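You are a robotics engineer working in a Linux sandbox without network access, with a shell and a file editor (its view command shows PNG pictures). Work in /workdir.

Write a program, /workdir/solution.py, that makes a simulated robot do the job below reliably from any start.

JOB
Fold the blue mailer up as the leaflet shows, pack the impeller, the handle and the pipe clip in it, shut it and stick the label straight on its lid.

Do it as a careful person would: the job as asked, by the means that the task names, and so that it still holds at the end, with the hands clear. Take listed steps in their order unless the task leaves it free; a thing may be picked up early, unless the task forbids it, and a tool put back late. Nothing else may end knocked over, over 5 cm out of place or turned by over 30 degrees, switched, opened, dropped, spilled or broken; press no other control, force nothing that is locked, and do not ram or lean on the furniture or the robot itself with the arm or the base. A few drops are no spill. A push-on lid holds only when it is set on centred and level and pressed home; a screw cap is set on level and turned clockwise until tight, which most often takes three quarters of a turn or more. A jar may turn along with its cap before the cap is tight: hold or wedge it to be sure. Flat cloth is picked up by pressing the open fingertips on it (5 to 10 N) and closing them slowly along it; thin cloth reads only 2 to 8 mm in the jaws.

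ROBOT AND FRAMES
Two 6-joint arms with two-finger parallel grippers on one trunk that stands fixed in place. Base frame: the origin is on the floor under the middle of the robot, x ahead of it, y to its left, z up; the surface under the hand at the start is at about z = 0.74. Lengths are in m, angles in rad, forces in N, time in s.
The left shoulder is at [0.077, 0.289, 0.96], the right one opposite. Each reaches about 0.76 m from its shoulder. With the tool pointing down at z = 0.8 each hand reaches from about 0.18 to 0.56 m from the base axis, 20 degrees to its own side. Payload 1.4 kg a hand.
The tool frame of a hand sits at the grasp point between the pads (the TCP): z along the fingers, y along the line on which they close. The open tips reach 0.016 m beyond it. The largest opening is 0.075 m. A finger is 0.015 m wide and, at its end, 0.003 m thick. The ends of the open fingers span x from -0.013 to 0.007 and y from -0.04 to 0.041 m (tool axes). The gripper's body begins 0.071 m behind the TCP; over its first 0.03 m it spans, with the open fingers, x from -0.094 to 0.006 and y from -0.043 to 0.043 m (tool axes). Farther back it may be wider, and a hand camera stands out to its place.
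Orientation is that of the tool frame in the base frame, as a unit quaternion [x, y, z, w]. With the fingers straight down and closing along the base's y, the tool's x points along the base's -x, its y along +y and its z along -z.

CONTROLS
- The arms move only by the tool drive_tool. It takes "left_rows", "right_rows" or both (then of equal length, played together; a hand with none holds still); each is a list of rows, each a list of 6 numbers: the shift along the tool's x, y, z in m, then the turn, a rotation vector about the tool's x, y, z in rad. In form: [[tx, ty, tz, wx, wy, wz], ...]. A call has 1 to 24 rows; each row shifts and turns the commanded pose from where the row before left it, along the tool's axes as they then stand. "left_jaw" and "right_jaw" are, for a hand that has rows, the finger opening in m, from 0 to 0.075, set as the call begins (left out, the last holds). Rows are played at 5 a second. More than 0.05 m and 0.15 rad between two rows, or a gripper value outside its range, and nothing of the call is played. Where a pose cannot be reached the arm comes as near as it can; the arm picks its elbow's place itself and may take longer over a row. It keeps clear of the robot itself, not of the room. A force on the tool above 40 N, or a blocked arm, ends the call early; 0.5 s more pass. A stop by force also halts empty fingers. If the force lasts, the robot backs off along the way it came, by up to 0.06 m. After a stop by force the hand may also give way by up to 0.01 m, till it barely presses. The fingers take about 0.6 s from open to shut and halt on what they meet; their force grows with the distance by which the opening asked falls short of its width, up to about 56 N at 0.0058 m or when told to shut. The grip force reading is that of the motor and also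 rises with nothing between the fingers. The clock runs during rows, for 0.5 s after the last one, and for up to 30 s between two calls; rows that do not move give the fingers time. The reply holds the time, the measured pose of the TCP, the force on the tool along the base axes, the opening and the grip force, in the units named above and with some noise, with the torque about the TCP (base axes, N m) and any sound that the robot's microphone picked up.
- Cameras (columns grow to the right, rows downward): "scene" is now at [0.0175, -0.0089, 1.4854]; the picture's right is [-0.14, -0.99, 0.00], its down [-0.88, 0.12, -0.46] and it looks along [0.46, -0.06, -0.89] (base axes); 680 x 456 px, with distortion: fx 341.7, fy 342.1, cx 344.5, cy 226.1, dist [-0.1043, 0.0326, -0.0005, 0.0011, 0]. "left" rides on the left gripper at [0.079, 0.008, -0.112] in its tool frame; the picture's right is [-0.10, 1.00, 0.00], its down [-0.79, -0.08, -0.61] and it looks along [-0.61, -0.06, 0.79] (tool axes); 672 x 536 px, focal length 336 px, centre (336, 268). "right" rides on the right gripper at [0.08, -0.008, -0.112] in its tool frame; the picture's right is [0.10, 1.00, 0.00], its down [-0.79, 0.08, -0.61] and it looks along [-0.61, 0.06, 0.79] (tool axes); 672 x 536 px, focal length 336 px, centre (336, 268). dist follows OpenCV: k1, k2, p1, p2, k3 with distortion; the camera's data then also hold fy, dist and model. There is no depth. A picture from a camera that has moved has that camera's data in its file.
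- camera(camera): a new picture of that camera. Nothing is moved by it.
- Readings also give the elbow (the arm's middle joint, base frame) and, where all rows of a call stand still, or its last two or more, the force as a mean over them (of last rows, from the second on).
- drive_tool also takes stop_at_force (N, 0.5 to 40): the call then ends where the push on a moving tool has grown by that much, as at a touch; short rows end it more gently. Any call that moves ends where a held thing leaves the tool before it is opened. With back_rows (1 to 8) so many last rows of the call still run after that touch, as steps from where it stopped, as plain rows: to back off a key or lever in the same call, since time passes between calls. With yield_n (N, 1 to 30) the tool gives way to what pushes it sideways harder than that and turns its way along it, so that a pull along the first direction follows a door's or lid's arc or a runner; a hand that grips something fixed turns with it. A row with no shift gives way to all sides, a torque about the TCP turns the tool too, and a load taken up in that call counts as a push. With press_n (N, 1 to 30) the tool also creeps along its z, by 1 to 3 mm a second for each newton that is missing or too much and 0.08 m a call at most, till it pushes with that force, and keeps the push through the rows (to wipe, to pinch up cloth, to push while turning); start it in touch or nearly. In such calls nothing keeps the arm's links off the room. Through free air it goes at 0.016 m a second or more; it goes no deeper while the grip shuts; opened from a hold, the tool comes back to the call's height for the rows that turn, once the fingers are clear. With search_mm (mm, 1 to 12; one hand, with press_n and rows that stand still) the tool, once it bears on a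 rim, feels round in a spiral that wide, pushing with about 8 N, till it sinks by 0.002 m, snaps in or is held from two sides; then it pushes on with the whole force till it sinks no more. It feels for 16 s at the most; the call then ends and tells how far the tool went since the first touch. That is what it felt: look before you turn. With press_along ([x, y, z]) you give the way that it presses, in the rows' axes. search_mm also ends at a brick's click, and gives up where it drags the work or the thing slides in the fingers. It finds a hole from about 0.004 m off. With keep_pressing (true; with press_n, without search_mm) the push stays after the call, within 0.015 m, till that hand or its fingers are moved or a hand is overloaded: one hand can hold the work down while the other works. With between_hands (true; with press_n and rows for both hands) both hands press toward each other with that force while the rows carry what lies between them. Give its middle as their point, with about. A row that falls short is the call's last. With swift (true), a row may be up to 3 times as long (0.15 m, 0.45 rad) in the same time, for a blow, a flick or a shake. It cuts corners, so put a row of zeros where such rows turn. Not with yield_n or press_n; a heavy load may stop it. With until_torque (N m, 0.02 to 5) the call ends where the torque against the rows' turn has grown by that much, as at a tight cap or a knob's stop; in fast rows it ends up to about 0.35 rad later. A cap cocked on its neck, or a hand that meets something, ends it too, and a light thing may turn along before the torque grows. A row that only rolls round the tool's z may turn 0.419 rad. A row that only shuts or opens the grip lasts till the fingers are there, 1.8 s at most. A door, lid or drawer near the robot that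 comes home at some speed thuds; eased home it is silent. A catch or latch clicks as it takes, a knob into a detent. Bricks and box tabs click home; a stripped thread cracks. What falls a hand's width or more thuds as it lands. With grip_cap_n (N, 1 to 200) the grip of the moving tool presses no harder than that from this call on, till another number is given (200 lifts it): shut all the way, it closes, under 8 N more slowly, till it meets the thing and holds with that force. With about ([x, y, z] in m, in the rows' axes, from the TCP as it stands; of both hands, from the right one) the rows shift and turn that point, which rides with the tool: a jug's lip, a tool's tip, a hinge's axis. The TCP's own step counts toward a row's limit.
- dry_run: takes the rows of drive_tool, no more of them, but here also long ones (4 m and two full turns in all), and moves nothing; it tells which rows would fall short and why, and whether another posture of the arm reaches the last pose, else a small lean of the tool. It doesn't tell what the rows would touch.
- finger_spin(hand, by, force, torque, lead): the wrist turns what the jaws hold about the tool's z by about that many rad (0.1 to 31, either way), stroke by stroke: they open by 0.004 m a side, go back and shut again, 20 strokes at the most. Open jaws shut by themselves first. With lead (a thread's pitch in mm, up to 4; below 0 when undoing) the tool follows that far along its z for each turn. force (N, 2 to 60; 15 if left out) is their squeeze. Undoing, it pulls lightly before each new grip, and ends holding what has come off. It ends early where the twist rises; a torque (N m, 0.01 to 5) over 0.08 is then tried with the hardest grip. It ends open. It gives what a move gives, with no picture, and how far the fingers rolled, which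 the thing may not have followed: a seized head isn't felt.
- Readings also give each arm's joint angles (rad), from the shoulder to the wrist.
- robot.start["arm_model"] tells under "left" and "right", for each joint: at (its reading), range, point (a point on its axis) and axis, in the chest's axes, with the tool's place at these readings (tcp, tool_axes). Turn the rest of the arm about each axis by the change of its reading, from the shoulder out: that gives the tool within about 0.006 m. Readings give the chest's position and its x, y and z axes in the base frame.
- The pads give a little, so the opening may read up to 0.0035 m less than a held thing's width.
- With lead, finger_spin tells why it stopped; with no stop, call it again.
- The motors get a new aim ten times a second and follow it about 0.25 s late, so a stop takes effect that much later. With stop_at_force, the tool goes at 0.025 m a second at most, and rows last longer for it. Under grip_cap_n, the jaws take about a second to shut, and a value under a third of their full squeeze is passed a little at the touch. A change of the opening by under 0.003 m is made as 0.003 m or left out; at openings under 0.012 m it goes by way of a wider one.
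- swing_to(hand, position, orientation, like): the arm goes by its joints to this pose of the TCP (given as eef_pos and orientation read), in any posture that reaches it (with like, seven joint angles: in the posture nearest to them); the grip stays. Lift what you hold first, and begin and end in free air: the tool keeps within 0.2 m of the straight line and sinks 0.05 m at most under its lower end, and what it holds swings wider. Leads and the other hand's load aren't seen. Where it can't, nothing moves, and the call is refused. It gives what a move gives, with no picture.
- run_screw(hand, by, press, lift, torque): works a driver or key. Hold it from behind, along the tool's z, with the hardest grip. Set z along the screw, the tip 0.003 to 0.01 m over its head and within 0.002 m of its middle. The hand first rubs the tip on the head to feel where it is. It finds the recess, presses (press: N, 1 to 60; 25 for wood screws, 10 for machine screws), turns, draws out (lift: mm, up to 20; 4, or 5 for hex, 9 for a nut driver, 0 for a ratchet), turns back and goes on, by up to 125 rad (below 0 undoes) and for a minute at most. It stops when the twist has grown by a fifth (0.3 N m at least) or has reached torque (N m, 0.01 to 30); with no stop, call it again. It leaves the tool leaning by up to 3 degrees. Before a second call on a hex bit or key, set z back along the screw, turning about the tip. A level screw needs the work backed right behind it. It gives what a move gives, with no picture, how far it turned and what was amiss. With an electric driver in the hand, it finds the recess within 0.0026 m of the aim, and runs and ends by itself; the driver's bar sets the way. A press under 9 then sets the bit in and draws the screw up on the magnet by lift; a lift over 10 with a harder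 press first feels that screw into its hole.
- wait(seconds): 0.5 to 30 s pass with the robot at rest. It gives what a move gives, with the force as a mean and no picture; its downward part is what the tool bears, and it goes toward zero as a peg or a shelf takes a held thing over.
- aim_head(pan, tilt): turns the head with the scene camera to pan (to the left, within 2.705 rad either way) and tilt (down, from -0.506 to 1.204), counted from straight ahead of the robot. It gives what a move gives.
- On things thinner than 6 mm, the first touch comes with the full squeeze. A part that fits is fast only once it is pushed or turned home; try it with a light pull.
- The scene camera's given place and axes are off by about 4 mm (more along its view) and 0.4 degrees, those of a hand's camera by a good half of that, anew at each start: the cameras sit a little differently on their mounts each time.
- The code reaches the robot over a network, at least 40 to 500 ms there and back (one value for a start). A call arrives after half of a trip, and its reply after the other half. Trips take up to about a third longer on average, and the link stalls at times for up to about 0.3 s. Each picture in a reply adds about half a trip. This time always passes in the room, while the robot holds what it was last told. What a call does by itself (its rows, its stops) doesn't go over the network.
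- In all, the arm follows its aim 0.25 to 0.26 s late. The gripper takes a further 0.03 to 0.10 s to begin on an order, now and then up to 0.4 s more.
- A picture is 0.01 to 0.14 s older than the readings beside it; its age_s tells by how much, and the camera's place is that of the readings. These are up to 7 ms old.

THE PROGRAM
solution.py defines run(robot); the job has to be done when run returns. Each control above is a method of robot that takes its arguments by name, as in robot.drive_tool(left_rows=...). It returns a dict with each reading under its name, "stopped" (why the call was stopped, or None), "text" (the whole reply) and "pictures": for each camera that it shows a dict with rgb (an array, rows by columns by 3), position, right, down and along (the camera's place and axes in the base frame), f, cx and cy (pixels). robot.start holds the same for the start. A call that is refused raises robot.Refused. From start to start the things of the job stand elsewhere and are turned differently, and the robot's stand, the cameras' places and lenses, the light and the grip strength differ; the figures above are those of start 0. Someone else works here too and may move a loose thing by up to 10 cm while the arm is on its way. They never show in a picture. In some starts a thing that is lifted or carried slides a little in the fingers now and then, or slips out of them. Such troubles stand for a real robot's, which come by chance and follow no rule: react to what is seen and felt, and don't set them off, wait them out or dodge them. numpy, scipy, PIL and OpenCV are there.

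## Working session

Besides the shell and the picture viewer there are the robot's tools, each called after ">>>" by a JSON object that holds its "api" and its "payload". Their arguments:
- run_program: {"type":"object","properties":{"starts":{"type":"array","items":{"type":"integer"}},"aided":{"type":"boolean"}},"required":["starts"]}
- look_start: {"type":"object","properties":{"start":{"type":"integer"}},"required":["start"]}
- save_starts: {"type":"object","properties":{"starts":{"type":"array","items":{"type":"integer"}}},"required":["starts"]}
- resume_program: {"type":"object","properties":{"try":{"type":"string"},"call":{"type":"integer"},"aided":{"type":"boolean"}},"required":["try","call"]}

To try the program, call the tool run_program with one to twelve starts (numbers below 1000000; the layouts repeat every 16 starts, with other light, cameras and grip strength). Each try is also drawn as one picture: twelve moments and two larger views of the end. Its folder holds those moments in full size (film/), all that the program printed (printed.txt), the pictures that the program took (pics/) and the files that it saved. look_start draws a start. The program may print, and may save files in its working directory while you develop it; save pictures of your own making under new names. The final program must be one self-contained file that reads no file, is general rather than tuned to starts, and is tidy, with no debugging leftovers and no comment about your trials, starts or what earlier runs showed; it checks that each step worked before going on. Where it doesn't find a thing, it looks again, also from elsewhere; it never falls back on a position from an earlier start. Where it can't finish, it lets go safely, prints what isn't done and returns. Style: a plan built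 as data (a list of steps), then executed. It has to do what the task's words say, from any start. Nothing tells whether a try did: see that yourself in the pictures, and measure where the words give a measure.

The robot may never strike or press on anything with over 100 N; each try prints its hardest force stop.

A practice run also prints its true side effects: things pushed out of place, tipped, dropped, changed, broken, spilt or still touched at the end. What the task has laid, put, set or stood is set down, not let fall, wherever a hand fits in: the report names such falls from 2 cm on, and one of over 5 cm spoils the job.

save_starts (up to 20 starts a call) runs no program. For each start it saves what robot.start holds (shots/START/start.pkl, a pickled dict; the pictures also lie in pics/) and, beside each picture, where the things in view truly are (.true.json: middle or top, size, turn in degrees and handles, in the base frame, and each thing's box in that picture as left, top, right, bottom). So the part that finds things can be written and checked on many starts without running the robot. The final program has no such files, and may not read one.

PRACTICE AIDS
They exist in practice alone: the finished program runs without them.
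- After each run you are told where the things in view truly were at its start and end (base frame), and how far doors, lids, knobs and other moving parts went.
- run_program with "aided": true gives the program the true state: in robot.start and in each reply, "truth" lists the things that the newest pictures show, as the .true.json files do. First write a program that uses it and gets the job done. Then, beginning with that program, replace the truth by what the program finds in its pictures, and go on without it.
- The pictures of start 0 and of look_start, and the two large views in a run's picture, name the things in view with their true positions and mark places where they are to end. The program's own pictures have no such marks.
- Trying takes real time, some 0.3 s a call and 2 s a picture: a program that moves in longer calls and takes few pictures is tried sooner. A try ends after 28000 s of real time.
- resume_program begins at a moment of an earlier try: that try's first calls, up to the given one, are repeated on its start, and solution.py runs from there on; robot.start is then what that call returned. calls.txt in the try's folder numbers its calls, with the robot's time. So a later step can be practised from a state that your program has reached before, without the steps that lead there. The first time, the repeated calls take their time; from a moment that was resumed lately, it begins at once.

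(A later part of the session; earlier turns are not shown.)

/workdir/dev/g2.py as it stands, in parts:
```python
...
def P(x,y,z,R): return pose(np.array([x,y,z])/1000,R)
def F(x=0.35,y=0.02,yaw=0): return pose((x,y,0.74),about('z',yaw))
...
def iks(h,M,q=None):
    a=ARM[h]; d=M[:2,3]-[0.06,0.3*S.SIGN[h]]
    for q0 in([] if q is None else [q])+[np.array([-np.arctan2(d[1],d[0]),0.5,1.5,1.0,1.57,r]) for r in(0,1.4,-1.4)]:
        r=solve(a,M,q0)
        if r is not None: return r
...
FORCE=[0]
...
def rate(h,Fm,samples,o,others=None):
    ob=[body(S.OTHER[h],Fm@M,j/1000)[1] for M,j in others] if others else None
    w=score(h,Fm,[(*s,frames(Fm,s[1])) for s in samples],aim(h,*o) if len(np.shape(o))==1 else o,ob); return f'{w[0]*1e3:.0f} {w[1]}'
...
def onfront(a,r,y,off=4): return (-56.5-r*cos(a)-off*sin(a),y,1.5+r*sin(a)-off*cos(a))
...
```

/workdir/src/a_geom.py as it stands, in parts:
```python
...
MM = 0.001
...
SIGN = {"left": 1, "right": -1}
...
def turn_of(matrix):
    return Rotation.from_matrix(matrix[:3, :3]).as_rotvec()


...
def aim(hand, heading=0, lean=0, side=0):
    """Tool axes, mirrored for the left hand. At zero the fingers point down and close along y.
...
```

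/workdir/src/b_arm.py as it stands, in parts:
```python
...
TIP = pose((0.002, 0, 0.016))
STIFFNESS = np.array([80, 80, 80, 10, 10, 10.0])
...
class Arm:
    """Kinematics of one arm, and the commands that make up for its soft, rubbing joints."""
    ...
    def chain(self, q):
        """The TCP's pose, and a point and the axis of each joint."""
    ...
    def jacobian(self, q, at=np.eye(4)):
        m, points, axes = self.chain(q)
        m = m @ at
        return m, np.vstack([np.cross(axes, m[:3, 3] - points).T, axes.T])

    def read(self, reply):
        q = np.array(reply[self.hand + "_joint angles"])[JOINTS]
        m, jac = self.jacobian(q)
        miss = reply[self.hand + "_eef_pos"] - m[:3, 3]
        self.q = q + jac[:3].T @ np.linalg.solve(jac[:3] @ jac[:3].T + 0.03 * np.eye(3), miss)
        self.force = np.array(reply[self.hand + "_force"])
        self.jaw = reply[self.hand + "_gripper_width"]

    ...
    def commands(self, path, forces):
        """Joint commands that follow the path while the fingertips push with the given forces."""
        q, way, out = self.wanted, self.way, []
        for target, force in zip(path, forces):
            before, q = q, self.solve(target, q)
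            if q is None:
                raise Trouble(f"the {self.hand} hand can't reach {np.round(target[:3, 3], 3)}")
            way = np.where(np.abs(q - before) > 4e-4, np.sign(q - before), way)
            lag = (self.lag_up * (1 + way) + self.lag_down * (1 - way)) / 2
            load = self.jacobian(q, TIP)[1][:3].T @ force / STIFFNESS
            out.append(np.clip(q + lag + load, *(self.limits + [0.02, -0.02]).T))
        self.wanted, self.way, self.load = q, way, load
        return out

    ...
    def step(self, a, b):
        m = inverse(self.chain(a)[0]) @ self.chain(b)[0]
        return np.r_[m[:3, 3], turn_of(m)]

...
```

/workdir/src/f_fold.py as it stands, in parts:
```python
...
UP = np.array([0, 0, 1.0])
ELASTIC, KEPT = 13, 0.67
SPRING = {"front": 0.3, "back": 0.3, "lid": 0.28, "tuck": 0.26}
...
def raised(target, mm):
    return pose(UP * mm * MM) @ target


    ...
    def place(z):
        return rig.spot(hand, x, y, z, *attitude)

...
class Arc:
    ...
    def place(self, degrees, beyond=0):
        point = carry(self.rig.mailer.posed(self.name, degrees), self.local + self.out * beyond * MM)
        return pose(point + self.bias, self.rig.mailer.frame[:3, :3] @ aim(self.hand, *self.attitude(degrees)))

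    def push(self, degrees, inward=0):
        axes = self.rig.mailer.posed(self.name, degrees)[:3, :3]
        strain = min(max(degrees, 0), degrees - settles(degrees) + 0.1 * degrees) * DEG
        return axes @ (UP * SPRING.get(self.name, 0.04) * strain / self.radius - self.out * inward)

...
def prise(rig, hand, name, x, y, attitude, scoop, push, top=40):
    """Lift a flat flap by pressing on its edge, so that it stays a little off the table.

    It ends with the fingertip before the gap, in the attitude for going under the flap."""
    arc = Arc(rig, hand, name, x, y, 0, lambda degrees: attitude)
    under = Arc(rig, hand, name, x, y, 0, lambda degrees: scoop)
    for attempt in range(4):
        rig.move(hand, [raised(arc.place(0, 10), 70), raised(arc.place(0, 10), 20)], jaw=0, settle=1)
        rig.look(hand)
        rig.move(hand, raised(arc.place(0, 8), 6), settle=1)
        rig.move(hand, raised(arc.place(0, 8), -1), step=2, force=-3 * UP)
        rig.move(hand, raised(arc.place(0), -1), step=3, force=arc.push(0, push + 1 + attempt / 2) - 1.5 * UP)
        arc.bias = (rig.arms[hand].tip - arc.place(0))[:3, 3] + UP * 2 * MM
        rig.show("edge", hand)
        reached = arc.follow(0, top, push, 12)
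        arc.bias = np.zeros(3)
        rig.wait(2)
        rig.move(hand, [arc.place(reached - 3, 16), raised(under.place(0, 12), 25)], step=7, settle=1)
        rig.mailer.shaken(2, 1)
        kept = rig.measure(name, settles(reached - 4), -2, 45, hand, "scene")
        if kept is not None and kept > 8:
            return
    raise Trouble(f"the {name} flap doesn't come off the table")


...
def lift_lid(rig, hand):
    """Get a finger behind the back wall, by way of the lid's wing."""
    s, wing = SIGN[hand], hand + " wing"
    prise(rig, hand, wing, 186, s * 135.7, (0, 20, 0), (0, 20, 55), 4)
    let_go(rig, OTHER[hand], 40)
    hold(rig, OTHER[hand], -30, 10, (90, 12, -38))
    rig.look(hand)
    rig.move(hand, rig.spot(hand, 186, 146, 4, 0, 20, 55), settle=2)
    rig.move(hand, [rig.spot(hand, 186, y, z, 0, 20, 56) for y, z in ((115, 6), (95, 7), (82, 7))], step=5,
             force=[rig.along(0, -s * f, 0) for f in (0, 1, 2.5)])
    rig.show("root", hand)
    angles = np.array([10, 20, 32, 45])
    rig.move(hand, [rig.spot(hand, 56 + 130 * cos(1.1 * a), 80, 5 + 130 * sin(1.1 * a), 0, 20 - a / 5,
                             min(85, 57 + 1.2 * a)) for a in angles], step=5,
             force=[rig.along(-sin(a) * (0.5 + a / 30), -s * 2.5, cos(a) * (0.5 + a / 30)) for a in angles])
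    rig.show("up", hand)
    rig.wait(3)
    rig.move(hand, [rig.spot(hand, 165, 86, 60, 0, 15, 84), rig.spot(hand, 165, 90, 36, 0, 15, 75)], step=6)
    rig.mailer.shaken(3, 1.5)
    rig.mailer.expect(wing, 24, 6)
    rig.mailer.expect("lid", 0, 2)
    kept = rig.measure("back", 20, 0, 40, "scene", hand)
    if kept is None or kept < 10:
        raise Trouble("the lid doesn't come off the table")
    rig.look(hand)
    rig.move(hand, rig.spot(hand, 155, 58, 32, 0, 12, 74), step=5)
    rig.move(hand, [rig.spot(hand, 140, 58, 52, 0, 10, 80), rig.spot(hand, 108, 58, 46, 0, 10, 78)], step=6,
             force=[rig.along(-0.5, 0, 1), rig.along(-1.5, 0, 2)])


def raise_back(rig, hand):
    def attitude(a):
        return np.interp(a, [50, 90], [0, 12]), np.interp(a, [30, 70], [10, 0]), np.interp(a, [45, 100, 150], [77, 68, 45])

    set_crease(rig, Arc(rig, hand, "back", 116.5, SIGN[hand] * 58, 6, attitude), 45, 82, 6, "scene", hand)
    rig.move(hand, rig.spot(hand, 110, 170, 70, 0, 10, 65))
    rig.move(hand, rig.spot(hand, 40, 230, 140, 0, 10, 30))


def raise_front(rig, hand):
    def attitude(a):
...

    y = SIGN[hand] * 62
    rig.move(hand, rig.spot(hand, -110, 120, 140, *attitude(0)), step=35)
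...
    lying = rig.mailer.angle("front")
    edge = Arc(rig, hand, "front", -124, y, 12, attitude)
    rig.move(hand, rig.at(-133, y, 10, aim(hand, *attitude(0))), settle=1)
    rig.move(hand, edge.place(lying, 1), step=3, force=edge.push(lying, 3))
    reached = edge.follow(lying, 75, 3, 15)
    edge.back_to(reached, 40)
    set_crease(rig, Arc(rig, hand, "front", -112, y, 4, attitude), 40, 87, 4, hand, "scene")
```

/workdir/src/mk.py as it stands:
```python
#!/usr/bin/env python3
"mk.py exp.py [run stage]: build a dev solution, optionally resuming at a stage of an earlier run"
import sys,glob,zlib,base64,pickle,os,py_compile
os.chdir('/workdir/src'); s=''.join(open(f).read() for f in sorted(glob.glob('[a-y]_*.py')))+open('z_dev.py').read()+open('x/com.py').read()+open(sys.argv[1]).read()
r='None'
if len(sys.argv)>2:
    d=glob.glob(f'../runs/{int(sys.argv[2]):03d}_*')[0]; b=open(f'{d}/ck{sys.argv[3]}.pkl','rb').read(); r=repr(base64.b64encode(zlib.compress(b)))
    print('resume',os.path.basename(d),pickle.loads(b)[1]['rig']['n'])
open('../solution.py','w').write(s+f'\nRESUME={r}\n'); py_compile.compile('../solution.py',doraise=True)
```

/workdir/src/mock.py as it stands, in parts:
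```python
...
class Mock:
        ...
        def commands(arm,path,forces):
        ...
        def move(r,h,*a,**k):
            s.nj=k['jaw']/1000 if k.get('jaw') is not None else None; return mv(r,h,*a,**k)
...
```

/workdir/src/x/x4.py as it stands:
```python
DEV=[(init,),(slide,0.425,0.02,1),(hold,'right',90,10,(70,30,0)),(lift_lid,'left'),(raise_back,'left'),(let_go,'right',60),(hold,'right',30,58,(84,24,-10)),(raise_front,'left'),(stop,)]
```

>>> {"api": "resume_program", "payload": {"try": "032_start11", "call": 27, "aided": true}}

```text
start 11: the program ran to its end; ended at 336 s after 154 calls; force stops 0; side effects: wp mailer is still touched; picture: runs/035_start11/film.png
truly, at the start (base frame, m): blue mailer middle [0.256, 0.042, 0.741], turned -98.0 degrees; impeller middle [0.341, 0.363, 0.748], turned -130.0 degrees; blue mailer inside top [0.26, 0.042, 0.743], turned -98.0 degrees; handle middle [0.527, 0.298, 0.748], turned 97.0 degrees; pipe clip middle [0.423, 0.427, 0.748], turned 170.0 degrees; label middle [0.232, -0.3, 0.815], turned -119.0 degrees; label feeder middle [0.264, -0.319, 0.777], turned -119.0 degrees; blue mailer right lid wing middle [0.419, -0.084, 0.741], turned to 0.0 degrees (shut 90.0, open 0.0); blue mailer right inner wall middle [0.228, -0.152, 0.741], turned to 0.0 degrees (shut 90.0, open 0.0); blue mailer right back ear middle [0.329, -0.079, 0.741], turned to 0.0 degrees (shut 90.0, open 0.0); blue mailer right wall top middle [0.234, -0.116, 0.741], turned to 0.0 degrees (shut 90.0, open 0.0); blue mailer right outer wall middle [0.239, -0.079, 0.741], turned to -0.0 degrees (shut 90.0, open 0.0); blue mailer lid middle [0.434, 0.017, 0.741], turned to -0.0 degrees (shut 90.0, open 0.0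); blue mailer tuck flap middle [0.518, 0.006, 0.741], turned to -0.0 degrees (shut 90.0, open 0.0); blue mailer back wall middle [0.346, 0.03, 0.741], turned to -0.0 degrees (shut 90.0, open 0.0); blue mailer left inner wall middle [0.283, 0.237, 0.741], turned to 0.0 degrees (shut 90.0, open 0.0)
truly, at the end (base frame, m): blue mailer middle [0.4, 0.024, 0.741], turned -100.0 degrees; blue mailer inside top [0.404, 0.023, 0.743], turned -100.0 degrees; handle middle [0.527, 0.298, 0.748], turned 97.0 degrees; pipe clip middle [0.423, 0.427, 0.748], turned 170.0 degrees; label middle [0.232, -0.3, 0.815], turned -119.0 degrees; blue mailer right back ear middle [0.444, -0.096, 0.773], turned to -1.3 degrees (shut 90.0, open 0.0); blue mailer right outer wall middle [0.379, -0.097, 0.742], turned to 0.0 degrees (shut 90.0, open 0.0); blue mailer back wall middle [0.463, 0.013, 0.775], turned to 78.2 degrees (shut 90.0, open 0.0); blue mailer front wall middle [0.312, 0.04, 0.742], turned to 0.0 degrees (shut 90.0, open 0.0); blue mailer left front ear middle [0.332, 0.148, 0.742], turned to 0.0 degrees (shut 90.0, open 0.0); blue mailer right wall top middle [0.372, -0.133, 0.742], turned to 0.1 degrees (shut 90.0, open 0.0); blue mailer right lid wing middle [0.462, -0.091, 0.862], turned to 0.0 degrees (shut 90.0, open 0.0); blue mailer right front ear middle [0.293, -0.069, 0.742], turned to 0.0 degrees (shut 90.0, open 0.0); blue mailer right inner wall middle [0.366, -0.169, 0.742], turned to -0.0 degrees (shut 90.0, open 0.0); blue mailer lid middle [0.48, 0.01, 0.862], turned to 0.7 degrees (shut 90.0, open 0.0); blue mailer left outer wall middle [0.422, 0.145, 0.742], turned to 0.0 degrees (shut 90.0, open 0.0)
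truly, parts that move: blue mailer right lid wing turns from 90 (shut) to 0 (open) degrees: 0 at the start, 0 to 0.1 on the way, 0 at the end; blue mailer right inner wall turns from 90 (shut) to 0 (open) degrees: 0 at the start, 0 to 0 on the way, -0 at the end; blue mailer right back ear turns from 90 (shut) to 0 (open) degrees: 0 at the start, -5.6 to 0.1 on the way, -1.3 at the end; blue mailer right wall top turns from 90 (shut) to 0 (open) degrees: 0 at the start, 0 to 0.2 on the way, 0.1 at the end; blue mailer right outer wall turns from 90 (shut) to 0 (open) degrees: -0 at the start, -0 to -0 on the way, 0 at the end; blue mailer lid turns from 90 (shut) to 0 (open) degrees: -0 at the start, -10.9 to 6.7 on the way, 0.7 at the end; blue mailer tuck flap turns from 90 (shut) to 0 (open) degrees: -0 at the start, -0.6 to -0 on the way, -0.2 at the end; blue mailer back wall turns from 90 (shut) to 0 (open) degrees: -0 at the start, -0 to 137.7 on the way, 78.2 at the end
,-4) back=135 lw=24 lid=-8
   arc 143 now 139 b-4 #123 l:[18.  59.2 43. ] F[8 2 4] j0 box(389,23,-4) back=135 lbe=-2 lw=24 lid=-8 rbe=-2
   arc 144 now 139 b-3 #125 l:[17.4 59.2 42.8] F[9 2 3] j0 box(389,23,-4) back=136 lbe=-2 lw=24 lid=-9 rbe=-2
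   arc 144 now 140 b-3 #127 l:[16.7 58.7 42.3] F[9 2 4] j0 box(389,23,-4) back=136 lbe=-3 lw=24 lid=-9 rbe=-3
   arc 145 now 141 b-3 #129 l:[16.2 58.6 42.1] F[10  2  3] j0 box(389,23,-4) back=137 lbe=-4 lw=24 lid=-10 rbe=-4
   arc 145 now 141 b-3 #131 l:[15.8 58.2 41.7] F[9 2 5] j0 box(389,23,-4) back=137 lbe=-5 lw=24 lid=-10 rbe=-5
   arc 145 now 141 b-3 #133 l:[15.1 57.9 41.8] F[10  1  4] j0 box(389,23,-4) back=138 lbe=-6 lw=24 lid=-11 rbe=-6
  arc 145 now 141 b-3 shift[-18.1  -4.8   2. ] #133 l:[15.1 57.9 41.8] F[10  1  4] j0 box(389,23,-4) back=138 lbe=-6 lw=24 lid=-11 rbe=-6
  !! 135 None ['the right forearm leant on something, up to 16 N']
  measure back likely 86 -> 80.8+-0.7 true 79.6 est(387,24,-4) #136 box(389,23,-4) back=80 lw=24
== 5 let_go right 60 @138 t=254.3
== 6 hold right 30 58 (84, 24, -10) @141 t=259.7
hold #147 r:[ 18.7 -64.8  -6.5] F[-2  0 26] j0 box(390,22,-4) back=79 lw=24
== 7 raise_front left @147 t=269.8
edge #155 l:[-63.8  45.9  20.4] F[-3  0  2] j0 box(400,24,-10) back=78
   arc 12 now 78 b-30 #157 l:[-3.8 33.2 58.9] F[-1 -1 -2] j0 box(400,24,-10) back=78 lw=24
  arc 12 now 78 b-30 shift[ -4.4   9.2 -23.3] #157 l:[-3.8 33.2 58.9] F[-1 -1 -2] j0 box(400,24,-10) back=78 lw=24
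  measure front likely 41 -> 18.3+-1.9 true 0.0 est(387,23,-5) #161 box(400,24,-10) back=78
   arc 33 now 60 b-5 #166 l:[-97.6  51.4  50.5] F[ 2 -2 -1] j0 box(400,24,-10) back=78
   arc 69 now 72 b-5 #168 l:[-86.3  66.2  57.6] F[-1 -1 -4] j0 box(400,24,-10) back=78
   arc 75 now 76 b-5 #170 l:[-82.7  63.2  59.6] F[-1 -1 -4] j0 box(400,24,-10) back=78
  arc 75 now 76 b-5 shift[-15.2   5.  -19.1] #170 l:[-82.7  63.2  59.6] F[-1 -1 -4] j0 box(400,24,-10) back=78
   arc 62 now 90 b17 #173 l:[-61.4  50.4  74.2] F[-1  1 -2] j0 box(400,24,-10) back=78
   arc 112 now 123 b1 #175 l:[-29.5  68.6  51. ] F[-3  1  1] j0 box(400,24,-10) back=78 lw=24
   arc 133 now 135 b-13 #177 l:[-28.6  68.6  34.2] F[-4  0  1] j0 box(400,24,-10) back=78 lw=24
  arc 133 now 135 b-13 shift[-19.1   0.6  -8.1] #177 l:[-28.6  68.6  34.2] F[-4  0  1] j0 box(400,24,-10) back=78 lw=24
  measure front likely 81 -> None true 0.0 est(385,26,-6) #181 box(400,24,-10) back=78
EXC Trouble("the front can't be seen") [('raise_front', 824), ('set_crease', 764)]
```

```bash
cd /workdir; grep -v "^truly" runs/035_start11/printed.txt | cut -c1-150 | head -48
```

```text
== 3 lift_lid left @27 t=55.9
  look30 left 100/112 d [-1.2 -7.8 -2.1]
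edge #34 l:[182.6 133.2   3.2] F[-8  7  5] j0 box(387,24,-3) 
   arc 12 now 4 b0 #36 l:[183.5 133.2   9.4] F[ 3  5 -2] j0 box(387,24,-3) lw=4
   arc 16 now 25 b-24 #38 l:[176.2 105.6  19.7] F[ 0  1 -3] j0 box(387,24,-3) 
  arc 16 now 25 b-24 shift[ 3.8 -0.3  1.8] #38 l:[176.2 105.6  19.7] F[ 0  1 -3] j0 box(387,24,-3) 
  measure left wing likely 6 -> -0.2+-0.6 true -0.1 est(385,27,-2) #42 box(387,24,-3) 
edge #49 l:[183.2 131.9   1.7] F[-9  7  3] j0 box(388,24,-3) 
   arc 12 now 5 b0 #51 l:[183.8 132.    8.4] F[ 5  4 -2] j0 box(388,24,-3) lw=4
   arc 17 now 11 b0 #53 l:[183.2 131.   15.1] F[ 0  4 -2] j0 box(388,24,-3) lw=10
   arc 23 now 42 b-22 #55 l:[177.6 100.6  28.1] F[-2  1 -2] j0 box(388,24,-3) 
  arc 23 now 42 b-22 shift[3.5 0.9 1.3] #55 l:[177.6 100.6  28.1] F[-2  1 -2] j0 box(388,24,-3) 
  measure left wing likely 17 -> -0.2+-0.7 true -0.1 est(384,27,-2) #59 box(388,24,-3) 
edge #66 l:[182.9 129.5   3.2] F[-8  7  3] j0 box(388,24,-3) 
   arc 12 now 5 b0 #68 l:[183.7 129.6  10.4] F[ 2  4 -3] j0 box(388,24,-3) lw=5
   arc 17 now 15 b0 #70 l:[183.  127.5  20.7] F[-1  5 -4] j0 box(388,24,-3) lw=15
   arc 27 now 20 b0 #72 l:[183.2 126.2  25.6] F[ 1  4 -2] j0 box(388,24,-3) lw=19
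   arc 32 now 30 b1 #74 l:[182.8 122.4  34.5] F[ 2  4 -2] j0 box(388,24,-3) lw=29
   arc 36 now 40 b1 #76 l:[182.9 116.7  43.2] F[ 0  4 -2] j0 box(388,24,-3) lw=40
  arc 36 now 40 b1 shift[-1.4 -2.8  9.5] #76 l:[182.9 116.7  43.2] F[ 0  4 -2] j0 box(388,24,-3) lw=40
  measure left wing likely 15 -> 18.7+-0.5 true 18.5 est(385,26,-3) #80 box(388,24,-3) lw=18
hold #89 r:[-41.3 -16.7  -6. ] F[-3  0 27] j0 box(388,24,-3) lw=18
root #94 l:[180.1  79.1   6.5] F[ 4  2 -3] j0 box(388,24,-3) lw=49
up #96 l:[134.   75.6  95.3] F[ 6  0 -5] j0 box(389,23,-4) back=48 lw=27 lid=7
  measure back likely 20 -> 22.5+-1.3 true 21.9 est(386,24,-4) #99 box(389,23,-4) back=22 lw=24
== 4 raise_back left @102 t=191.2
   arc 67 now 68 b7 #104 l:[87.8 59.6 61.5] F[-2 -1  3] j0 box(389,23,-4) back=67 lw=24
   arc 90 now 95 b-4 #106 l:[57.1 56.5 57.6] F[-4 -2  1] j0 box(389,23,-4) back=92 lw=24
  !! 107 None ['the right forearm leant on something, up to 5 N']
   arc 117 now 131 b-2 #108 l:[23.  59.2 49. ] F[8 1 0] j0 box(389,23,-4) back=129 lw=24
  arc 117 now 131 b-2 shift[10.  -1.7  3.8] #108 l:[23.  59.2 49. ] F[8 1 0] j0 box(389,23,-4) back=129 lw=24
  !! 109 None ['the right forearm leant on something, up to 4 N']
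  measure back likely 79 -> 72.5+-0.8 true 71.9 est(387,24,-4) #111 box(389,23,-4) back=72 lw=24
   arc 77 now 85 b1 #113 l:[68.2 55.2 61.9] F[-6 -3  1] j0 box(389,23,-4) back=82 lw=24
   arc 107 now 121 b-5 #115 l:[33.4 61.  51.4] F[ 7  2 -2] j0 box(389,23,-4) back=119 lw=24
  !! 116 None ['the right forearm leant on something, up to 6 N']
   arc 135 now 136 b-3 #117 l:[19.3 60.  45.1] F[8 1 2] j0 box(389,23,-4) back=134 lw=24 lid=-6
   arc 142 now 137 b-4 #119 l:[19.1 59.5 43.7] F[8 1 3] j0 box(389,23,-4) back=134 lw=24 lid=-7
   arc 142 now 138 b-4 #121 l:[18.6 59.3 43.5] F[9 1 2] j0 box(389,23,-4) back=135 lw=24 lid=-8
   arc 143 now 139 b-4 #123 l:[18.  59.2 43. ] F[8 2 4] j0 box(389,23,-4) back=135 lbe=-2 lw=24 lid=-8 rbe=-2
   arc 144 now 139 b-3 #125 l:[17.4 59.2 42.8] F[9 2 3] j0 box(389,23,-4) back=136 lbe=-2 lw=24 lid=-9 rbe=-2
   arc 144 now 140 b-3 #127 l:[16.7 58.7 42.3] F[9 2 4] j0 box(389,23,-4) back=136 lbe=-3 lw=24 lid=-9 rbe=-3
   arc 145 now 141 b-3 #129 l:[16.2 58.6 42.1] F[10  2  3] j0 box(389,23,-4) back=137 lbe=-4 lw=24 lid=-10 rbe=-4
   arc 145 now 141 b-3 #131 l:[15.8 58.2 41.7] F[9 2 5] j0 box(389,23,-4) back=137 lbe=-5 lw=24 lid=-10 rbe=-5
   arc 145 now 141 b-3 #133 l:[15.1 57.9 41.8] F[10  1  4] j0 box(389,23,-4) back=138 lbe=-6 lw=24 lid=-11 rbe=-6
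  arc 145 now 141 b-3 shift[-18.1  -4.8   2. ] #133 l:[15.1 57.9 41.8] F[10  1  4] j0 box(389,23,-4) back=138 lbe=-6 lw=24 lid=-11 rbe=-6
  !! 135 None ['the right forearm leant on something, up to 16 N']
  measure back likely 86 -> 80.8+-0.7 true 79.6 est(387,24,-4) #136 box(389,23,-4) back=80 lw=24
```

```bash
cd /workdir/src; python3 - <<'E'
s=open('f_fold.py').read()
s=s.replace('''        rig.move(hand, raised(arc.place(0, 8), 6), settle=1)
        rig.move(hand, raised(arc.place(0, 8), -1), step=2, force=-3 * UP)
        rig.move(hand, raised(arc.place(0), -1), step=3, force=arc.push(0, push + 1 + attempt / 2) - 1.5 * UP)
''','''        rig.move(hand, raised(arc.place(0, 7), 5), settle=2)
        rig.move(hand, raised(arc.place(0, 7), -1), step=2, force=-2 * UP)
        ramp = np.linspace(0.15, 1, 7)
        rig.move(hand, [raised(arc.place(0, 7 - 9 * k), -1) for k in ramp],
                 force=[arc.push(0, push * k) - 2 * UP for k in ramp])
''')
s=s.replace("arc.place(0))[:3, 3] + UP * 2 * MM","arc.place(0))[:3, 3] + UP * 1.5 * MM")
s=s.replace("186, s * 135.7, (0, 20, 0), (0, 20, 55), 4)","192, s * 135.7, (0, 18, 0), (0, 20, 55), 7)")
s=s.replace('''prise(rig, hand, "front", -124, y, (88, 25, 0), (88, 25, -20), 7, 50)''','''prise(rig, hand, "front", -124, -SIGN[hand] * 35, (88, 10, 0), (88, 25, -20), 8, 50)''')
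s=s.replace("45, 82, 6, \"scene\", hand)","45, 78, 4, \"scene\", hand)").replace("ELASTIC, KEPT = 13, 0.67","ELASTIC, KEPT = 13, 0.63")
s=s.replace("40, 87, 4, hand, \"scene\")","40, 85, 5, hand, \"scene\")")
open('f_fold.py','w').write(s)
E
sed -i "s/(hold,'right',90,10,(70,30,0))/(hold,'right',140,10,(60,30,0))/" x/x4.py
./mk.py x/x4.py 31 2; python3 mock.py 11
```

```text
resume 031_start11 21
== 2 hold right 140 10 (60, 30, 0) @21
== 3 lift_lid left @27 l:cross -20@53-61(186,124,5) l:left wing -4@53-61(119,58,48)
== 4 raise_back left @62 l:left wing -3@62-75(26,58,53) l:cross -20@62-75(104,58,45) l:left back ear -4@64-75(56,58,62) l:lid -3@64-75(40,58,60) l:back -3@64-75(26,58,53)
== 5 let_go right 60 @79
== 6 hold right 30 58 (84, 24, -10) @82
== 7 raise_front left @87 l:carm -28@88-104(-102,-35,50) l:arm -21@88-104(-98,-35,53) l:cross -20@119-134(-98,62,38)
== 8 stop @136
```

```bash
cd /workdir/src; cat > /tmp/t.py <<'E'
import sys; sys.path[:0]=['/workdir/dev']
from g2 import *
import g2
Fm=F(0.39,0.02)
for Yh,oh in((-20,(84,24,-10)),(-20,(84,34,-8)),(0,(84,34,-8))):
  FORCE[0]=22; print('holder',Yh,oh,rate('right',Fm,[((30,Yh,3),dict(back=78,front=f,lw=24),0) for f in(90,120,146)],oh)); FORCE[0]=0
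  o=[(P(30,Yh,3,aim('right',*oh)),0)]
  for Y in(62,72):
    print(' ',Y,[rate('left',Fm,[(onfront(a,58 if a>50 else 68,Y),dict(back=78,front=a,lw=24),0) for a in A],op,o) for A,op in(((0,25,50),(88,10,0)),((0,25,50),(88,20,0)),((60,90),(88,25,-25)),((110,130,146),(88,25,-22)),((110,130,146),(88,35,-18)))])
E
time python3 /tmp/t.py
```

```text
holder -20 (84, 24, -10) 7 front
  62 ['19 arm', '32 arm', '-20 cross', '-11 arm', '-11 arm']
  72 ['25 arm', '34 arm', '-20 cross', '-11 arm', '-4 arm']
holder -20 (84, 34, -8) 3 front
  62 ['27 arm', '35 arm', '-20 cross', '-11 arm', '8 arm']
  72 ['28 arm', '36 arm', '-20 cross', '-4 arm', '16 arm']
holder 0 (84, 34, -8) 3 front
  62 ['25 arm', '33 arm', '-20 cross', '-9 arm', '-9 arm']
  72 ['26 arm', '34 arm', '-20 cross', '-10 arm', '-1 arm']
real	0m1.720s
user	0m1.687s
sys	0m0.203s
```

```bash
cd /workdir/src; python3 - <<'E'
s=open('f_fold.py').read()
s=s.replace('''-124, -SIGN[hand] * 35, (88, 10, 0),''','''-124, SIGN[hand] * 42, (88, 15, 0),''')
s=s.replace("y = SIGN[hand] * 62","y = SIGN[hand] * 68").replace("return 88, 25, np.interp(a, [20, 45, 90], [-22, -32, -22])","return 88, np.interp(a, [60, 110], [25, 35]), np.interp(a, [20, 45, 110], [-22, -32, -18])")
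open('f_fold.py','w').write(s)
E
sed -i "s/(hold,'right',30,58,(84,24,-10))/(hold,'right',32,25,(84,32,-8))/" x/x4.py
./mk.py x/x4.py 31 2; python3 mock.py 11 | tail -3
```

```text
resume 031_start11 21
== 6 hold right 32 25 (84, 32, -8) @82
== 7 raise_front left @87 l:cplate 9@106-106(-133,68,10) l:cross -20@119-134(-98,68,38)
== 8 stop @136
```

>>> {"api": "resume_program", "payload": {"try": "031_start11", "call": 21, "aided": true}}

```text
start 11: the program ran to its end; ended at 57 s after 7 calls; force stops 0; side effects: wp mailer lid is still touched; picture: runs/036_start11/film.png
truly, at the start (base frame, m): blue mailer middle [0.256, 0.042, 0.741], turned -98.0 degrees; impeller middle [0.341, 0.363, 0.748], turned -130.0 degrees; blue mailer inside top [0.26, 0.042, 0.743], turned -98.0 degrees; handle middle [0.527, 0.298, 0.748], turned 97.0 degrees; pipe clip middle [0.423, 0.427, 0.748], turned 170.0 degrees; label middle [0.232, -0.3, 0.815], turned -119.0 degrees; label feeder middle [0.264, -0.319, 0.777], turned -119.0 degrees; blue mailer right lid wing middle [0.419, -0.084, 0.741], turned to 0.0 degrees (shut 90.0, open 0.0); blue mailer right inner wall middle [0.228, -0.152, 0.741], turned to 0.0 degrees (shut 90.0, open 0.0); blue mailer right back ear middle [0.329, -0.079, 0.741], turned to 0.0 degrees (shut 90.0, open 0.0); blue mailer right wall top middle [0.234, -0.116, 0.741], turned to 0.0 degrees (shut 90.0, open 0.0); blue mailer right outer wall middle [0.239, -0.079, 0.741], turned to -0.0 degrees (shut 90.0, open 0.0); blue mailer lid middle [0.434, 0.017, 0.741], turned to -0.0 degrees (shut 90.0, open 0.0); blue mailer tuck flap middle [0.518, 0.006, 0.741], turned to -0.0 degrees (shut 90.0, open 0.0); blue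 mailer back wall middle [0.346, 0.03, 0.741], turned to -0.0 degrees (shut 90.0, open 0.0); blue mailer left inner wall middle [0.283, 0.237, 0.741], turned to 0.0 degrees (shut 90.0, open 0.0)
truly, at the end (base frame, m): blue mailer middle [0.387, 0.024, 0.742], turned -93.0 degrees; impeller middle [0.341, 0.363, 0.748], turned -130.0 degrees; blue mailer inside top [0.391, 0.024, 0.743], turned -93.0 degrees; handle middle [0.527, 0.298, 0.748], turned 97.0 degrees; pipe clip middle [0.423, 0.427, 0.748], turned 170.0 degrees; label middle [0.232, -0.3, 0.815], turned -119.0 degrees; blue mailer lid middle [0.567, 0.017, 0.741], turned to 0.0 degrees (shut 90.0, open 0.0); blue mailer back wall middle [0.478, 0.02, 0.742], turned to -0.0 degrees (shut 90.0, open 0.0); blue mailer right lid wing middle [0.562, -0.086, 0.742], turned to 0.1 degrees (shut 90.0, open 0.0); blue mailer right back ear middle [0.472, -0.089, 0.742], turned to 0.0 degrees (shut 90.0, open 0.0); blue mailer left lid wing middle [0.571, 0.119, 0.742], turned to 0.1 degrees (shut 90.0, open 0.0); blue mailer tuck flap middle [0.652, 0.013, 0.742], turned to 0.0 degrees (shut 90.0, open 0.0); blue mailer left back ear middle [0.481, 0.13, 0.742], turned to 0.0 degrees (shut 90.0, open 0.0); blue mailer right outer wall middle [0.382, -0.098, 0.742], turned to 0.0 degrees (shut 90.0, open 0.0); blue mailer left outer wall middle [0.393, 0.147, 0.742], turned to -0.0 degrees (shut 90.0, open 0.0); blue mailer right wall top middle [0.38, -0.135, 0.742], turned to 0.2 degrees (shut 90.0, open 0.0)
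truly, parts that move: blue mailer right lid wing turns from 90 (shut) to 0 (open) degrees: 0 at the start, 0 to 0.1 on the way, 0.1 at the end; blue mailer right inner wall turns from 90 (shut) to 0 (open) degrees: 0 at the start, 0 to 0 on the way, 0 at the end; blue mailer right back ear turns from 90 (shut) to 0 (open) degrees: 0 at the start, 0 to 0 on the way, 0 at the end; blue mailer right wall top turns from 90 (shut) to 0 (open) degrees: 0 at the start, 0 to 0.2 on the way, 0.2 at the end; blue mailer right outer wall turns from 90 (shut) to 0 (open) degrees: -0 at the start, -0 to -0 on the way, 0 at the end; blue mailer lid turns from 90 (shut) to 0 (open) degrees: -0 at the start, -0 to -0 on the way, 0 at the end; blue mailer tuck flap turns from 90 (shut) to 0 (open) degrees: -0 at the start, -0 to -0 on the way, 0 at the end; blue mailer back wall turns from 90 (shut) to 0 (open) degrees: -0 at the start, -0.1 to -0 on the way, -0 at the end
== 2 hold right 140 10 (60, 30, 0) @21 t=42.7
  look24 right 170/187 d [-3.3  9.   2.2]
  !! 28 stopped in row 6 (right hand): the arm was blocked (hand on something outside); the commanded pose is now the measured one ['stops so far: 1', 'stopped in row 6 (right hand): the arm was blocked (hand on something outside); the commanded pose is now the measured one']
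EXC Trouble('the move was cut short: stopped in row 6 (right hand): the arm was blocked (hand on something outside); the commanded pose is now the measured one') [('hold', 658), ('move', 620), ('play', 603)]
```

```bash
cd /workdir; grep -v "^truly" runs/036_start11/printed.txt | cut -c1-130 | head -32
```

```text
== 2 hold right 140 10 (60, 30, 0) @21 t=42.7
  look24 right 170/187 d [-3.3  9.   2.2]
  !! 28 stopped in row 6 (right hand): the arm was blocked (hand on something outside); the commanded pose is now the measured one
EXC Trouble('the move was cut short: stopped in row 6 (right hand): the arm was blocked (hand on something outside); the commanded
```

```bash
cd /workdir/src; cat > /tmp/t.py <<'E'
import sys; sys.path[:0]=['/workdir/dev']
from g2 import *
np.set_printoptions(precision=2,suppress=True)
a=S.Arm('right',geo.S0)
for X,Y,att,f,tag in((-30,-10,(90,12,-38),24,'ok'),(90,-10,(70,30,0),24,'ok'),(140,-10,(60,30,0),24,'blocked'),(30,-58,(84,24,-10),24,'ok'),(32,-25,(84,32,-8),24,'?'),(140,-10,(60,18,0),24,'?'),(130,-30,(60,10,0),24,'?'),(130,-30,(60,15,0),24,'?')):
    M=F(0.387,0.024,-3)@P(X,Y,3,aim('right',*att)); q=iks('right',M)
    if q is None: print(X,'ik'); continue
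    a.wanted=q; a.way=np.zeros(6)
    qc=a.commands([M],[np.array([0,0,-f])])[0]; Mc=a.chain(qc)[0]; M0=a.chain(q)[0]
    print(X,att,tag,qc-q,'%.0f mm %.2f rad'%(np.linalg.norm((Mc-M0)[:3,3])*1e3,np.linalg.norm(S.turn_of(M0[:3,:3].T@Mc[:3,:3]))),np.linalg.norm(a.step(q,qc)[:3])/0.045,np.linalg.norm(a.step(q,qc)[3:])/0.135)
E
python3 /tmp/t.py; tail -3 ../runs/036_start11/calls.txt | cut -c1-900
```

```text
-30 (90, 12, -38) ok [-0.    0.12  0.07  0.19 -0.22  0.07] 128 mm 0.42 rad 2.843527906185174 3.1233521656949588
90 (70, 30, 0) ok [0.   0.15 0.09 0.18 0.06 0.  ] 143 mm 0.41 rad 3.1874879719120397 3.0666729726525612
140 (60, 30, 0) blocked [-0.    0.18  0.08  0.2   0.05  0.  ] 163 mm 0.46 rad 3.6229067793128635 3.39793249801577
30 (84, 24, -10) ok [ 0.    0.12  0.08  0.18 -0.    0.02] 124 mm 0.38 rad 2.7581809234257135 2.8359954940849685
32 (84, 32, -8) ? [0.   0.13 0.08 0.22 0.05 0.02] 142 mm 0.44 rad 3.160841236297059 3.2786587210288842
140 (60, 18, 0) ? [-0.    0.18  0.07  0.09  0.01  0.  ] 135 mm 0.33 rad 2.9954754325712756 2.4726552821787915
130 ik
130 (60, 15, 0) ? [-0.    0.17  0.06  0.06  0.    0.  ] 123 mm 0.29 rad 2.7303922352908323 2.1728630415015497
26 53.1 s drive_tool
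27 54.9 s drive_tool
28 57.4 s drive_tool
```

```bash
cd /workdir/src; python3 - <<'E'
s=open('b_arm.py').read()
s=s.replace("""            load = self.jacobian(q, TIP)[1][:3].T @ force / STIFFNESS
""","""            jac = self.jacobian(q, TIP)[1][:3]
            load = jac.T @ force / STIFFNESS
            load /= max(1, np.linalg.norm(jac @ load) / MOST_GIVE)
""").replace("LEVER = ","MOST_GIVE = 0.135\nLEVER = ")
open('b_arm.py','w').write(s)
E
sed -i "s/140,10,(60,30,0)/140,10,(60,21,0)/" x/x4.py
./mk.py x/x4.py 31 2; python3 mock.py 11 | head -2
```

```text
resume 031_start11 21
== 2 hold right 140 10 (60, 21, 0) @21
EXC Trouble("the right hand can't reach [0.5 0.  0.9]") [('hold', 657), ('move', 30), ('move', 623), ('commands', 20), ('commands', 160)]
```

>>> {"api": "resume_program", "payload": {"try": "031_start11", "call": 21, "aided": true}}

```text
start 11: the program ran to its end; ended at 43 s after 0 calls; force stops 0; side effects: none; picture: runs/037_start11/film.png
truly, at the start (base frame, m): blue mailer middle [0.256, 0.042, 0.741], turned -98.0 degrees; impeller middle [0.341, 0.363, 0.748], turned -130.0 degrees; blue mailer inside top [0.26, 0.042, 0.743], turned -98.0 degrees; handle middle [0.527, 0.298, 0.748], turned 97.0 degrees; pipe clip middle [0.423, 0.427, 0.748], turned 170.0 degrees; label middle [0.232, -0.3, 0.815], turned -119.0 degrees; label feeder middle [0.264, -0.319, 0.777], turned -119.0 degrees; blue mailer right lid wing middle [0.419, -0.084, 0.741], turned to 0.0 degrees (shut 90.0, open 0.0); blue mailer right inner wall middle [0.228, -0.152, 0.741], turned to 0.0 degrees (shut 90.0, open 0.0); blue mailer right back ear middle [0.329, -0.079, 0.741], turned to 0.0 degrees (shut 90.0, open 0.0); blue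 mailer right wall top middle [0.234, -0.116, 0.741], turned to 0.0 degrees (shut 90.0, open 0.0); blue mailer right outer wall middle [0.239, -0.079, 0.741], turned to -0.0 degrees (shut 90.0, open 0.0); blue mailer lid middle [0.434, 0.017, 0.741], turned to -0.0 degrees (shut 90.0, open 0.0); blue mailer tuck flap middle [0.518, 0.006, 0.741], turned to -0.0 degrees (shut 90.0, open 0.0); blue mailer back wall middle [0.346, 0.03, 0.741], turned to -0.0 degrees (shut 90.0, open 0.0); blue mailer left inner wall middle [0.283, 0.237, 0.741], turned to 0.0 degrees (shut 90.0, open 0.0)
truly, at the end (base frame, m): blue mailer middle [0.387, 0.024, 0.742], turned -93.0 degrees; impeller middle [0.341, 0.363, 0.748], turned -130.0 degrees; blue mailer inside top [0.391, 0.024, 0.743], turned -93.0 degrees; handle middle [0.527, 0.298, 0.748], turned 97.0 degrees; pipe clip middle [0.423, 0.427, 0.748], turned 170.0 degrees; label middle [0.232, -0.3, 0.815], turned -119.0 degrees; label feeder middle [0.264, -0.319, 0.777], turned -119.0 degrees; blue mailer left inner wall middle [0.396, 0.221, 0.742], turned to 0.0 degrees (shut 90.0, open 0.0); blue mailer left wall top middle [0.394, 0.184, 0.742], turned to 0.2 degrees (shut 90.0, open 0.0); blue mailer right inner wall middle [0.379, -0.172, 0.742], turned to 0.0 degrees (shut 90.0, open 0.0); blue mailer left front ear middle [0.303, 0.138, 0.742], turned to 0.0 degrees (shut 90.0, open 0.0); blue mailer left outer wall middle [0.393, 0.147, 0.742], turned to 0.0 degrees (shut 90.0, open 0.0); blue mailer right wall top middle [0.38, -0.135, 0.742], turned to 0.2 degrees (shut 90.0, open 0.0); blue mailer right front ear middle [0.294, -0.082, 0.742], turned to 0.0 degrees (shut 90.0, open 0.0); blue mailer right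 outer wall middle [0.382, -0.098, 0.741], turned to -0.0 degrees (shut 90.0, open 0.0); blue mailer left back ear middle [0.481, 0.131, 0.742], turned to 0.0 degrees (shut 90.0, open 0.0)
truly, parts that move: blue mailer right lid wing turns from 90 (shut) to 0 (open) degrees: 0 at the start, 0 to 0 on the way, 0 at the end; blue mailer right inner wall turns from 90 (shut) to 0 (open) degrees: 0 at the start, 0 to 0 on the way, 0 at the end; blue mailer right back ear turns from 90 (shut) to 0 (open) degrees: 0 at the start, 0 to 0 on the way, 0 at the end; blue mailer right wall top turns from 90 (shut) to 0 (open) degrees: 0 at the start, 0 to 0.2 on the way, 0.2 at the end; blue mailer right outer wall turns from 90 (shut) to 0 (open) degrees: -0 at the start, -0 to -0 on the way, -0 at the end; blue mailer lid turns from 90 (shut) to 0 (open) degrees: -0 at the start, -0 to -0 on the way, -0 at the end; blue mailer tuck flap turns from 90 (shut) to 0 (open) degrees: -0 at the start, -0 to -0 on the way, -0 at the end; blue mailer back wall turns from 90 (shut) to 0 (open) degrees: -0 at the start, -0 to -0 on the way, -0 at the end
== 2 hold right 140 10 (60, 21, 0) @21 t=42.7
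EXC Trouble("the right hand can't reach [0.5 0.  0.9]") [('hold', 657), ('move', 623), ('commands', 160)]
```

```bash
cd /workdir; grep -v "^truly" runs/037_start11/printed.txt | cut -c1-130 | head -32
```

```text
== 2 hold right 140 10 (60, 21, 0) @21 t=42.7
EXC Trouble("the right hand can't reach [0.5 0.  0.9]") [('hold', 657), ('move', 623), ('commands', 160)]
```

```bash
cd /workdir/src; sed -i "s/140,10,(60,21,0)/135,10,(60,30,0)/" x/x4.py
./mk.py x/x4.py 31 2; python3 mock.py 11 | head -3
```

```text
resume 031_start11 21
== 2 hold right 135 10 (60, 30, 0) @21
== 3 lift_lid left @27 l:cross -20@53-61(186,124,5) l:left wing -4@53-61(119,58,48)
== 4 raise_back left @62 l:left wing -3@62-75(26,58,53) l:cross -20@62-75(104,58,45) l:left back ear -4@64-75(56,58,62) l:lid -3@64-75(40,58,60) l:back -3@64-75(26,58,53)
```

>>> {"api": "resume_program", "payload": {"try": "031_start11", "call": 21, "aided": true}}

```text
start 11: the program ran to its end; ended at 313 s after 149 calls; force stops 0; side effects: wp mailer is still touched; picture: runs/038_start11/film.png
truly, at the start (base frame, m): blue mailer middle [0.256, 0.042, 0.741], turned -98.0 degrees; impeller middle [0.341, 0.363, 0.748], turned -130.0 degrees; blue mailer inside top [0.26, 0.042, 0.743], turned -98.0 degrees; handle middle [0.527, 0.298, 0.748], turned 97.0 degrees; pipe clip middle [0.423, 0.427, 0.748], turned 170.0 degrees; label middle [0.232, -0.3, 0.815], turned -119.0 degrees; label feeder middle [0.264, -0.319, 0.777], turned -119.0 degrees; blue mailer right lid wing middle [0.419, -0.084, 0.741], turned to 0.0 degrees (shut 90.0, open 0.0); blue mailer right inner wall middle [0.228, -0.152, 0.741], turned to 0.0 degrees (shut 90.0, open 0.0); blue mailer right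 back ear middle [0.329, -0.079, 0.741], turned to 0.0 degrees (shut 90.0, open 0.0); blue mailer right wall top middle [0.234, -0.116, 0.741], turned to 0.0 degrees (shut 90.0, open 0.0); blue mailer right outer wall middle [0.239, -0.079, 0.741], turned to -0.0 degrees (shut 90.0, open 0.0); blue mailer lid middle [0.434, 0.017, 0.741], turned to -0.0 degrees (shut 90.0, open 0.0); blue mailer tuck flap middle [0.518, 0.006, 0.741], turned to -0.0 degrees (shut 90.0, open 0.0); blue mailer back wall middle [0.346, 0.03, 0.741], turned to -0.0 degrees (shut 90.0, open 0.0); blue mailer left inner wall middle [0.283, 0.237, 0.741], turned to 0.0 degrees (shut 90.0, open 0.0)
truly, at the end (base frame, m): blue mailer middle [0.402, 0.024, 0.741], turned -101.0 degrees; impeller middle [0.341, 0.363, 0.748], turned -130.0 degrees; blue mailer inside top [0.406, 0.023, 0.743], turned -101.0 degrees; handle middle [0.527, 0.298, 0.748], turned 97.0 degrees; pipe clip middle [0.423, 0.427, 0.748], turned 170.0 degrees; label middle [0.232, -0.3, 0.815], turned -119.0 degrees; blue mailer back wall middle [0.466, 0.011, 0.775], turned to 75.5 degrees (shut 90.0, open 0.0); blue mailer left front ear middle [0.336, 0.149, 0.742], turned to 0.0 degrees (shut 90.0, open 0.0); blue mailer right back ear middle [0.445, -0.097, 0.773], turned to -1.3 degrees (shut 90.0, open 0.0); blue mailer front wall middle [0.313, 0.041, 0.742], turned to -0.0 degrees (shut 90.0, open 0.0); blue mailer right outer wall middle [0.378, -0.096, 0.742], turned to 0.0 degrees (shut 90.0, open 0.0); blue mailer lid middle [0.488, 0.007, 0.86], turned to -0.5 degrees (shut 90.0, open 0.0); blue mailer right wall top middle [0.371, -0.133, 0.742], turned to 0.2 degrees (shut 90.0, open 0.0); blue mailer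 right lid wing middle [0.468, -0.093, 0.86], turned to 0.1 degrees (shut 90.0, open 0.0); blue mailer left outer wall middle [0.425, 0.144, 0.741], turned to -0.0 degrees (shut 90.0, open 0.0); blue mailer right front ear middle [0.293, -0.067, 0.742], turned to 0.0 degrees (shut 90.0, open 0.0)
truly, parts that move: blue mailer right lid wing turns from 90 (shut) to 0 (open) degrees: 0 at the start, 0 to 0.1 on the way, 0.1 at the end; blue mailer right inner wall turns from 90 (shut) to 0 (open) degrees: 0 at the start, 0 to 0 on the way, -0 at the end; blue mailer right back ear turns from 90 (shut) to 0 (open) degrees: 0 at the start, -2.2 to 0.1 on the way, -1.3 at the end; blue mailer right wall top turns from 90 (shut) to 0 (open) degrees: 0 at the start, 0 to 0.2 on the way, 0.2 at the end; blue mailer right outer wall turns from 90 (shut) to 0 (open) degrees: -0 at the start, -0 to -0 on the way, 0 at the end; blue mailer lid turns from 90 (shut) to 0 (open) degrees: -0 at the start, -10 to 6.8 on the way, -0.5 at the end; blue mailer tuck flap turns from 90 (shut) to 0 (open) degrees: -0 at the start, -1.4 to 0.2 on the way, -1.4 at the end; blue mailer back wall turns from 90 (shut) to 0 (open) degrees: -0 at the start, -0.1 to 135.6 on the way, 75.5 at the end
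18.1 59.5 43.2] F[8 2 3] j0 box(389,22,-5) back=134 lw=22 lid=-9
   arc 142 now 139 b-3 #101 l:[17.5 59.1 43. ] F[8 2 2] j0 box(389,22,-5) back=135 lw=22 lid=-9
   arc 142 now 139 b-2 #103 l:[16.8 58.2 43.7] F[9 1 2] j0 box(389,22,-5) back=135 lw=22 lid=-9
   arc 142 now 140 b-2 #105 l:[15.8 57.4 43.8] F[10  2  3] j0 box(389,22,-5) back=135 lw=22 lid=-10
   arc 142 now 140 b-1 #107 l:[15.3 57.3 43.9] F[9 0 2] j0 box(389,22,-5) back=136 lbe=-2 lw=22 lid=-10 rbe=-2
  arc 142 now 140 b-1 shift[-12.3  -6.4   5.5] #107 l:[15.3 57.3 43.9] F[9 0 2] j0 box(389,22,-5) back=136 lbe=-2 lw=22 lid=-10 rbe=-2
  measure back likely 80 -> 77.4+-0.7 true 77.6 est(387,23,-5) #110 box(389,22,-5) back=78 lw=22
== 5 let_go right 60 @112 t=207.0
== 6 hold right 32 25 (84, 32, -8) @115 t=212.4
hold #121 r:[ 24.6 -30.4  -0.8] F[-2 -2 25] j0 box(391,23,-5) back=77 lw=22
== 7 raise_front left @121 t=222.3
edge #129 l:[-125.    44.8    1.3] F[-12   2   7] j0 box(391,23,-5) back=77
   arc 12 now 79 b-34 #131 l:[-64.   22.4  35.6] F[ 0  0 -2] j0 box(396,23,-8) back=76
  arc 12 now 79 b-34 shift[ -3.2  16.  -21. ] #131 l:[-64.   22.4  35.6] F[ 0  0 -2] j0 box(396,23,-8) back=76
  measure front likely 39 -> 6.2+-1.7 true 0.2 est(388,21,-6) #137 box(396,23,-8) back=76
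  look140 left 28/42 d [-3.3  1.4 -2.2]
edge #145 l:[-116.5   43.7    0.4] F[-9  1  2] j0 box(401,24,-11) back=76
   arc 12 now 79 b-36 #147 l:[-55.2  26.4  32.9] F[ 0 -1 -3] j0 box(402,24,-11) back=76
  arc 12 now 79 b-36 shift[ -2.9  12.5 -19.9] #147 l:[-55.2  26.4  32.9] F[ 0 -1 -3] j0 box(402,24,-11) back=76
  measure front likely 39 -> 17.0+-2.0 true -0.0 est(389,21,-7) #152 box(402,24,-11) back=76
   arc 32 now 59 b-10 #157 l:[-95.2  59.9  45.2] F[ 2 -1 -2] j0 box(402,24,-11) back=76
   arc 68 now 74 b-8 #159 l:[-83.7  73.5  55.9] F[-1 -1 -3] j0 box(402,24,-11) back=76
  arc 68 now 74 b-8 shift[-14.7   3.5 -18.6] #159 l:[-83.7  73.5  55.9] F[-1 -1 -3] j0 box(402,24,-11) back=76
   arc 62 now 92 b16 #162 l:[-59.   58.8  72.7] F[-1 -1 -2] j0 box(402,24,-11) back=76
   arc 114 now 127 b3 #164 l:[-24.4  79.8  51. ] F[-3  1  2] j0 box(402,24,-11) back=76
   arc 138 now 144 b-12 #166 l:[-23.   76.9  30. ] F[-4  0  2] j0 box(402,24,-11) back=76
  arc 138 now 144 b-12 shift[-22.3  -5.1  -6.6] #166 l:[-23.   76.9  30. ] F[-4  0  2] j0 box(402,24,-11) back=76
  measure front likely 82 -> None true -0.0 est(388,20,-8) #170 box(402,24,-11) back=76
EXC Trouble("the front can't be seen") [('raise_front', 829), ('set_crease', 769)]
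```

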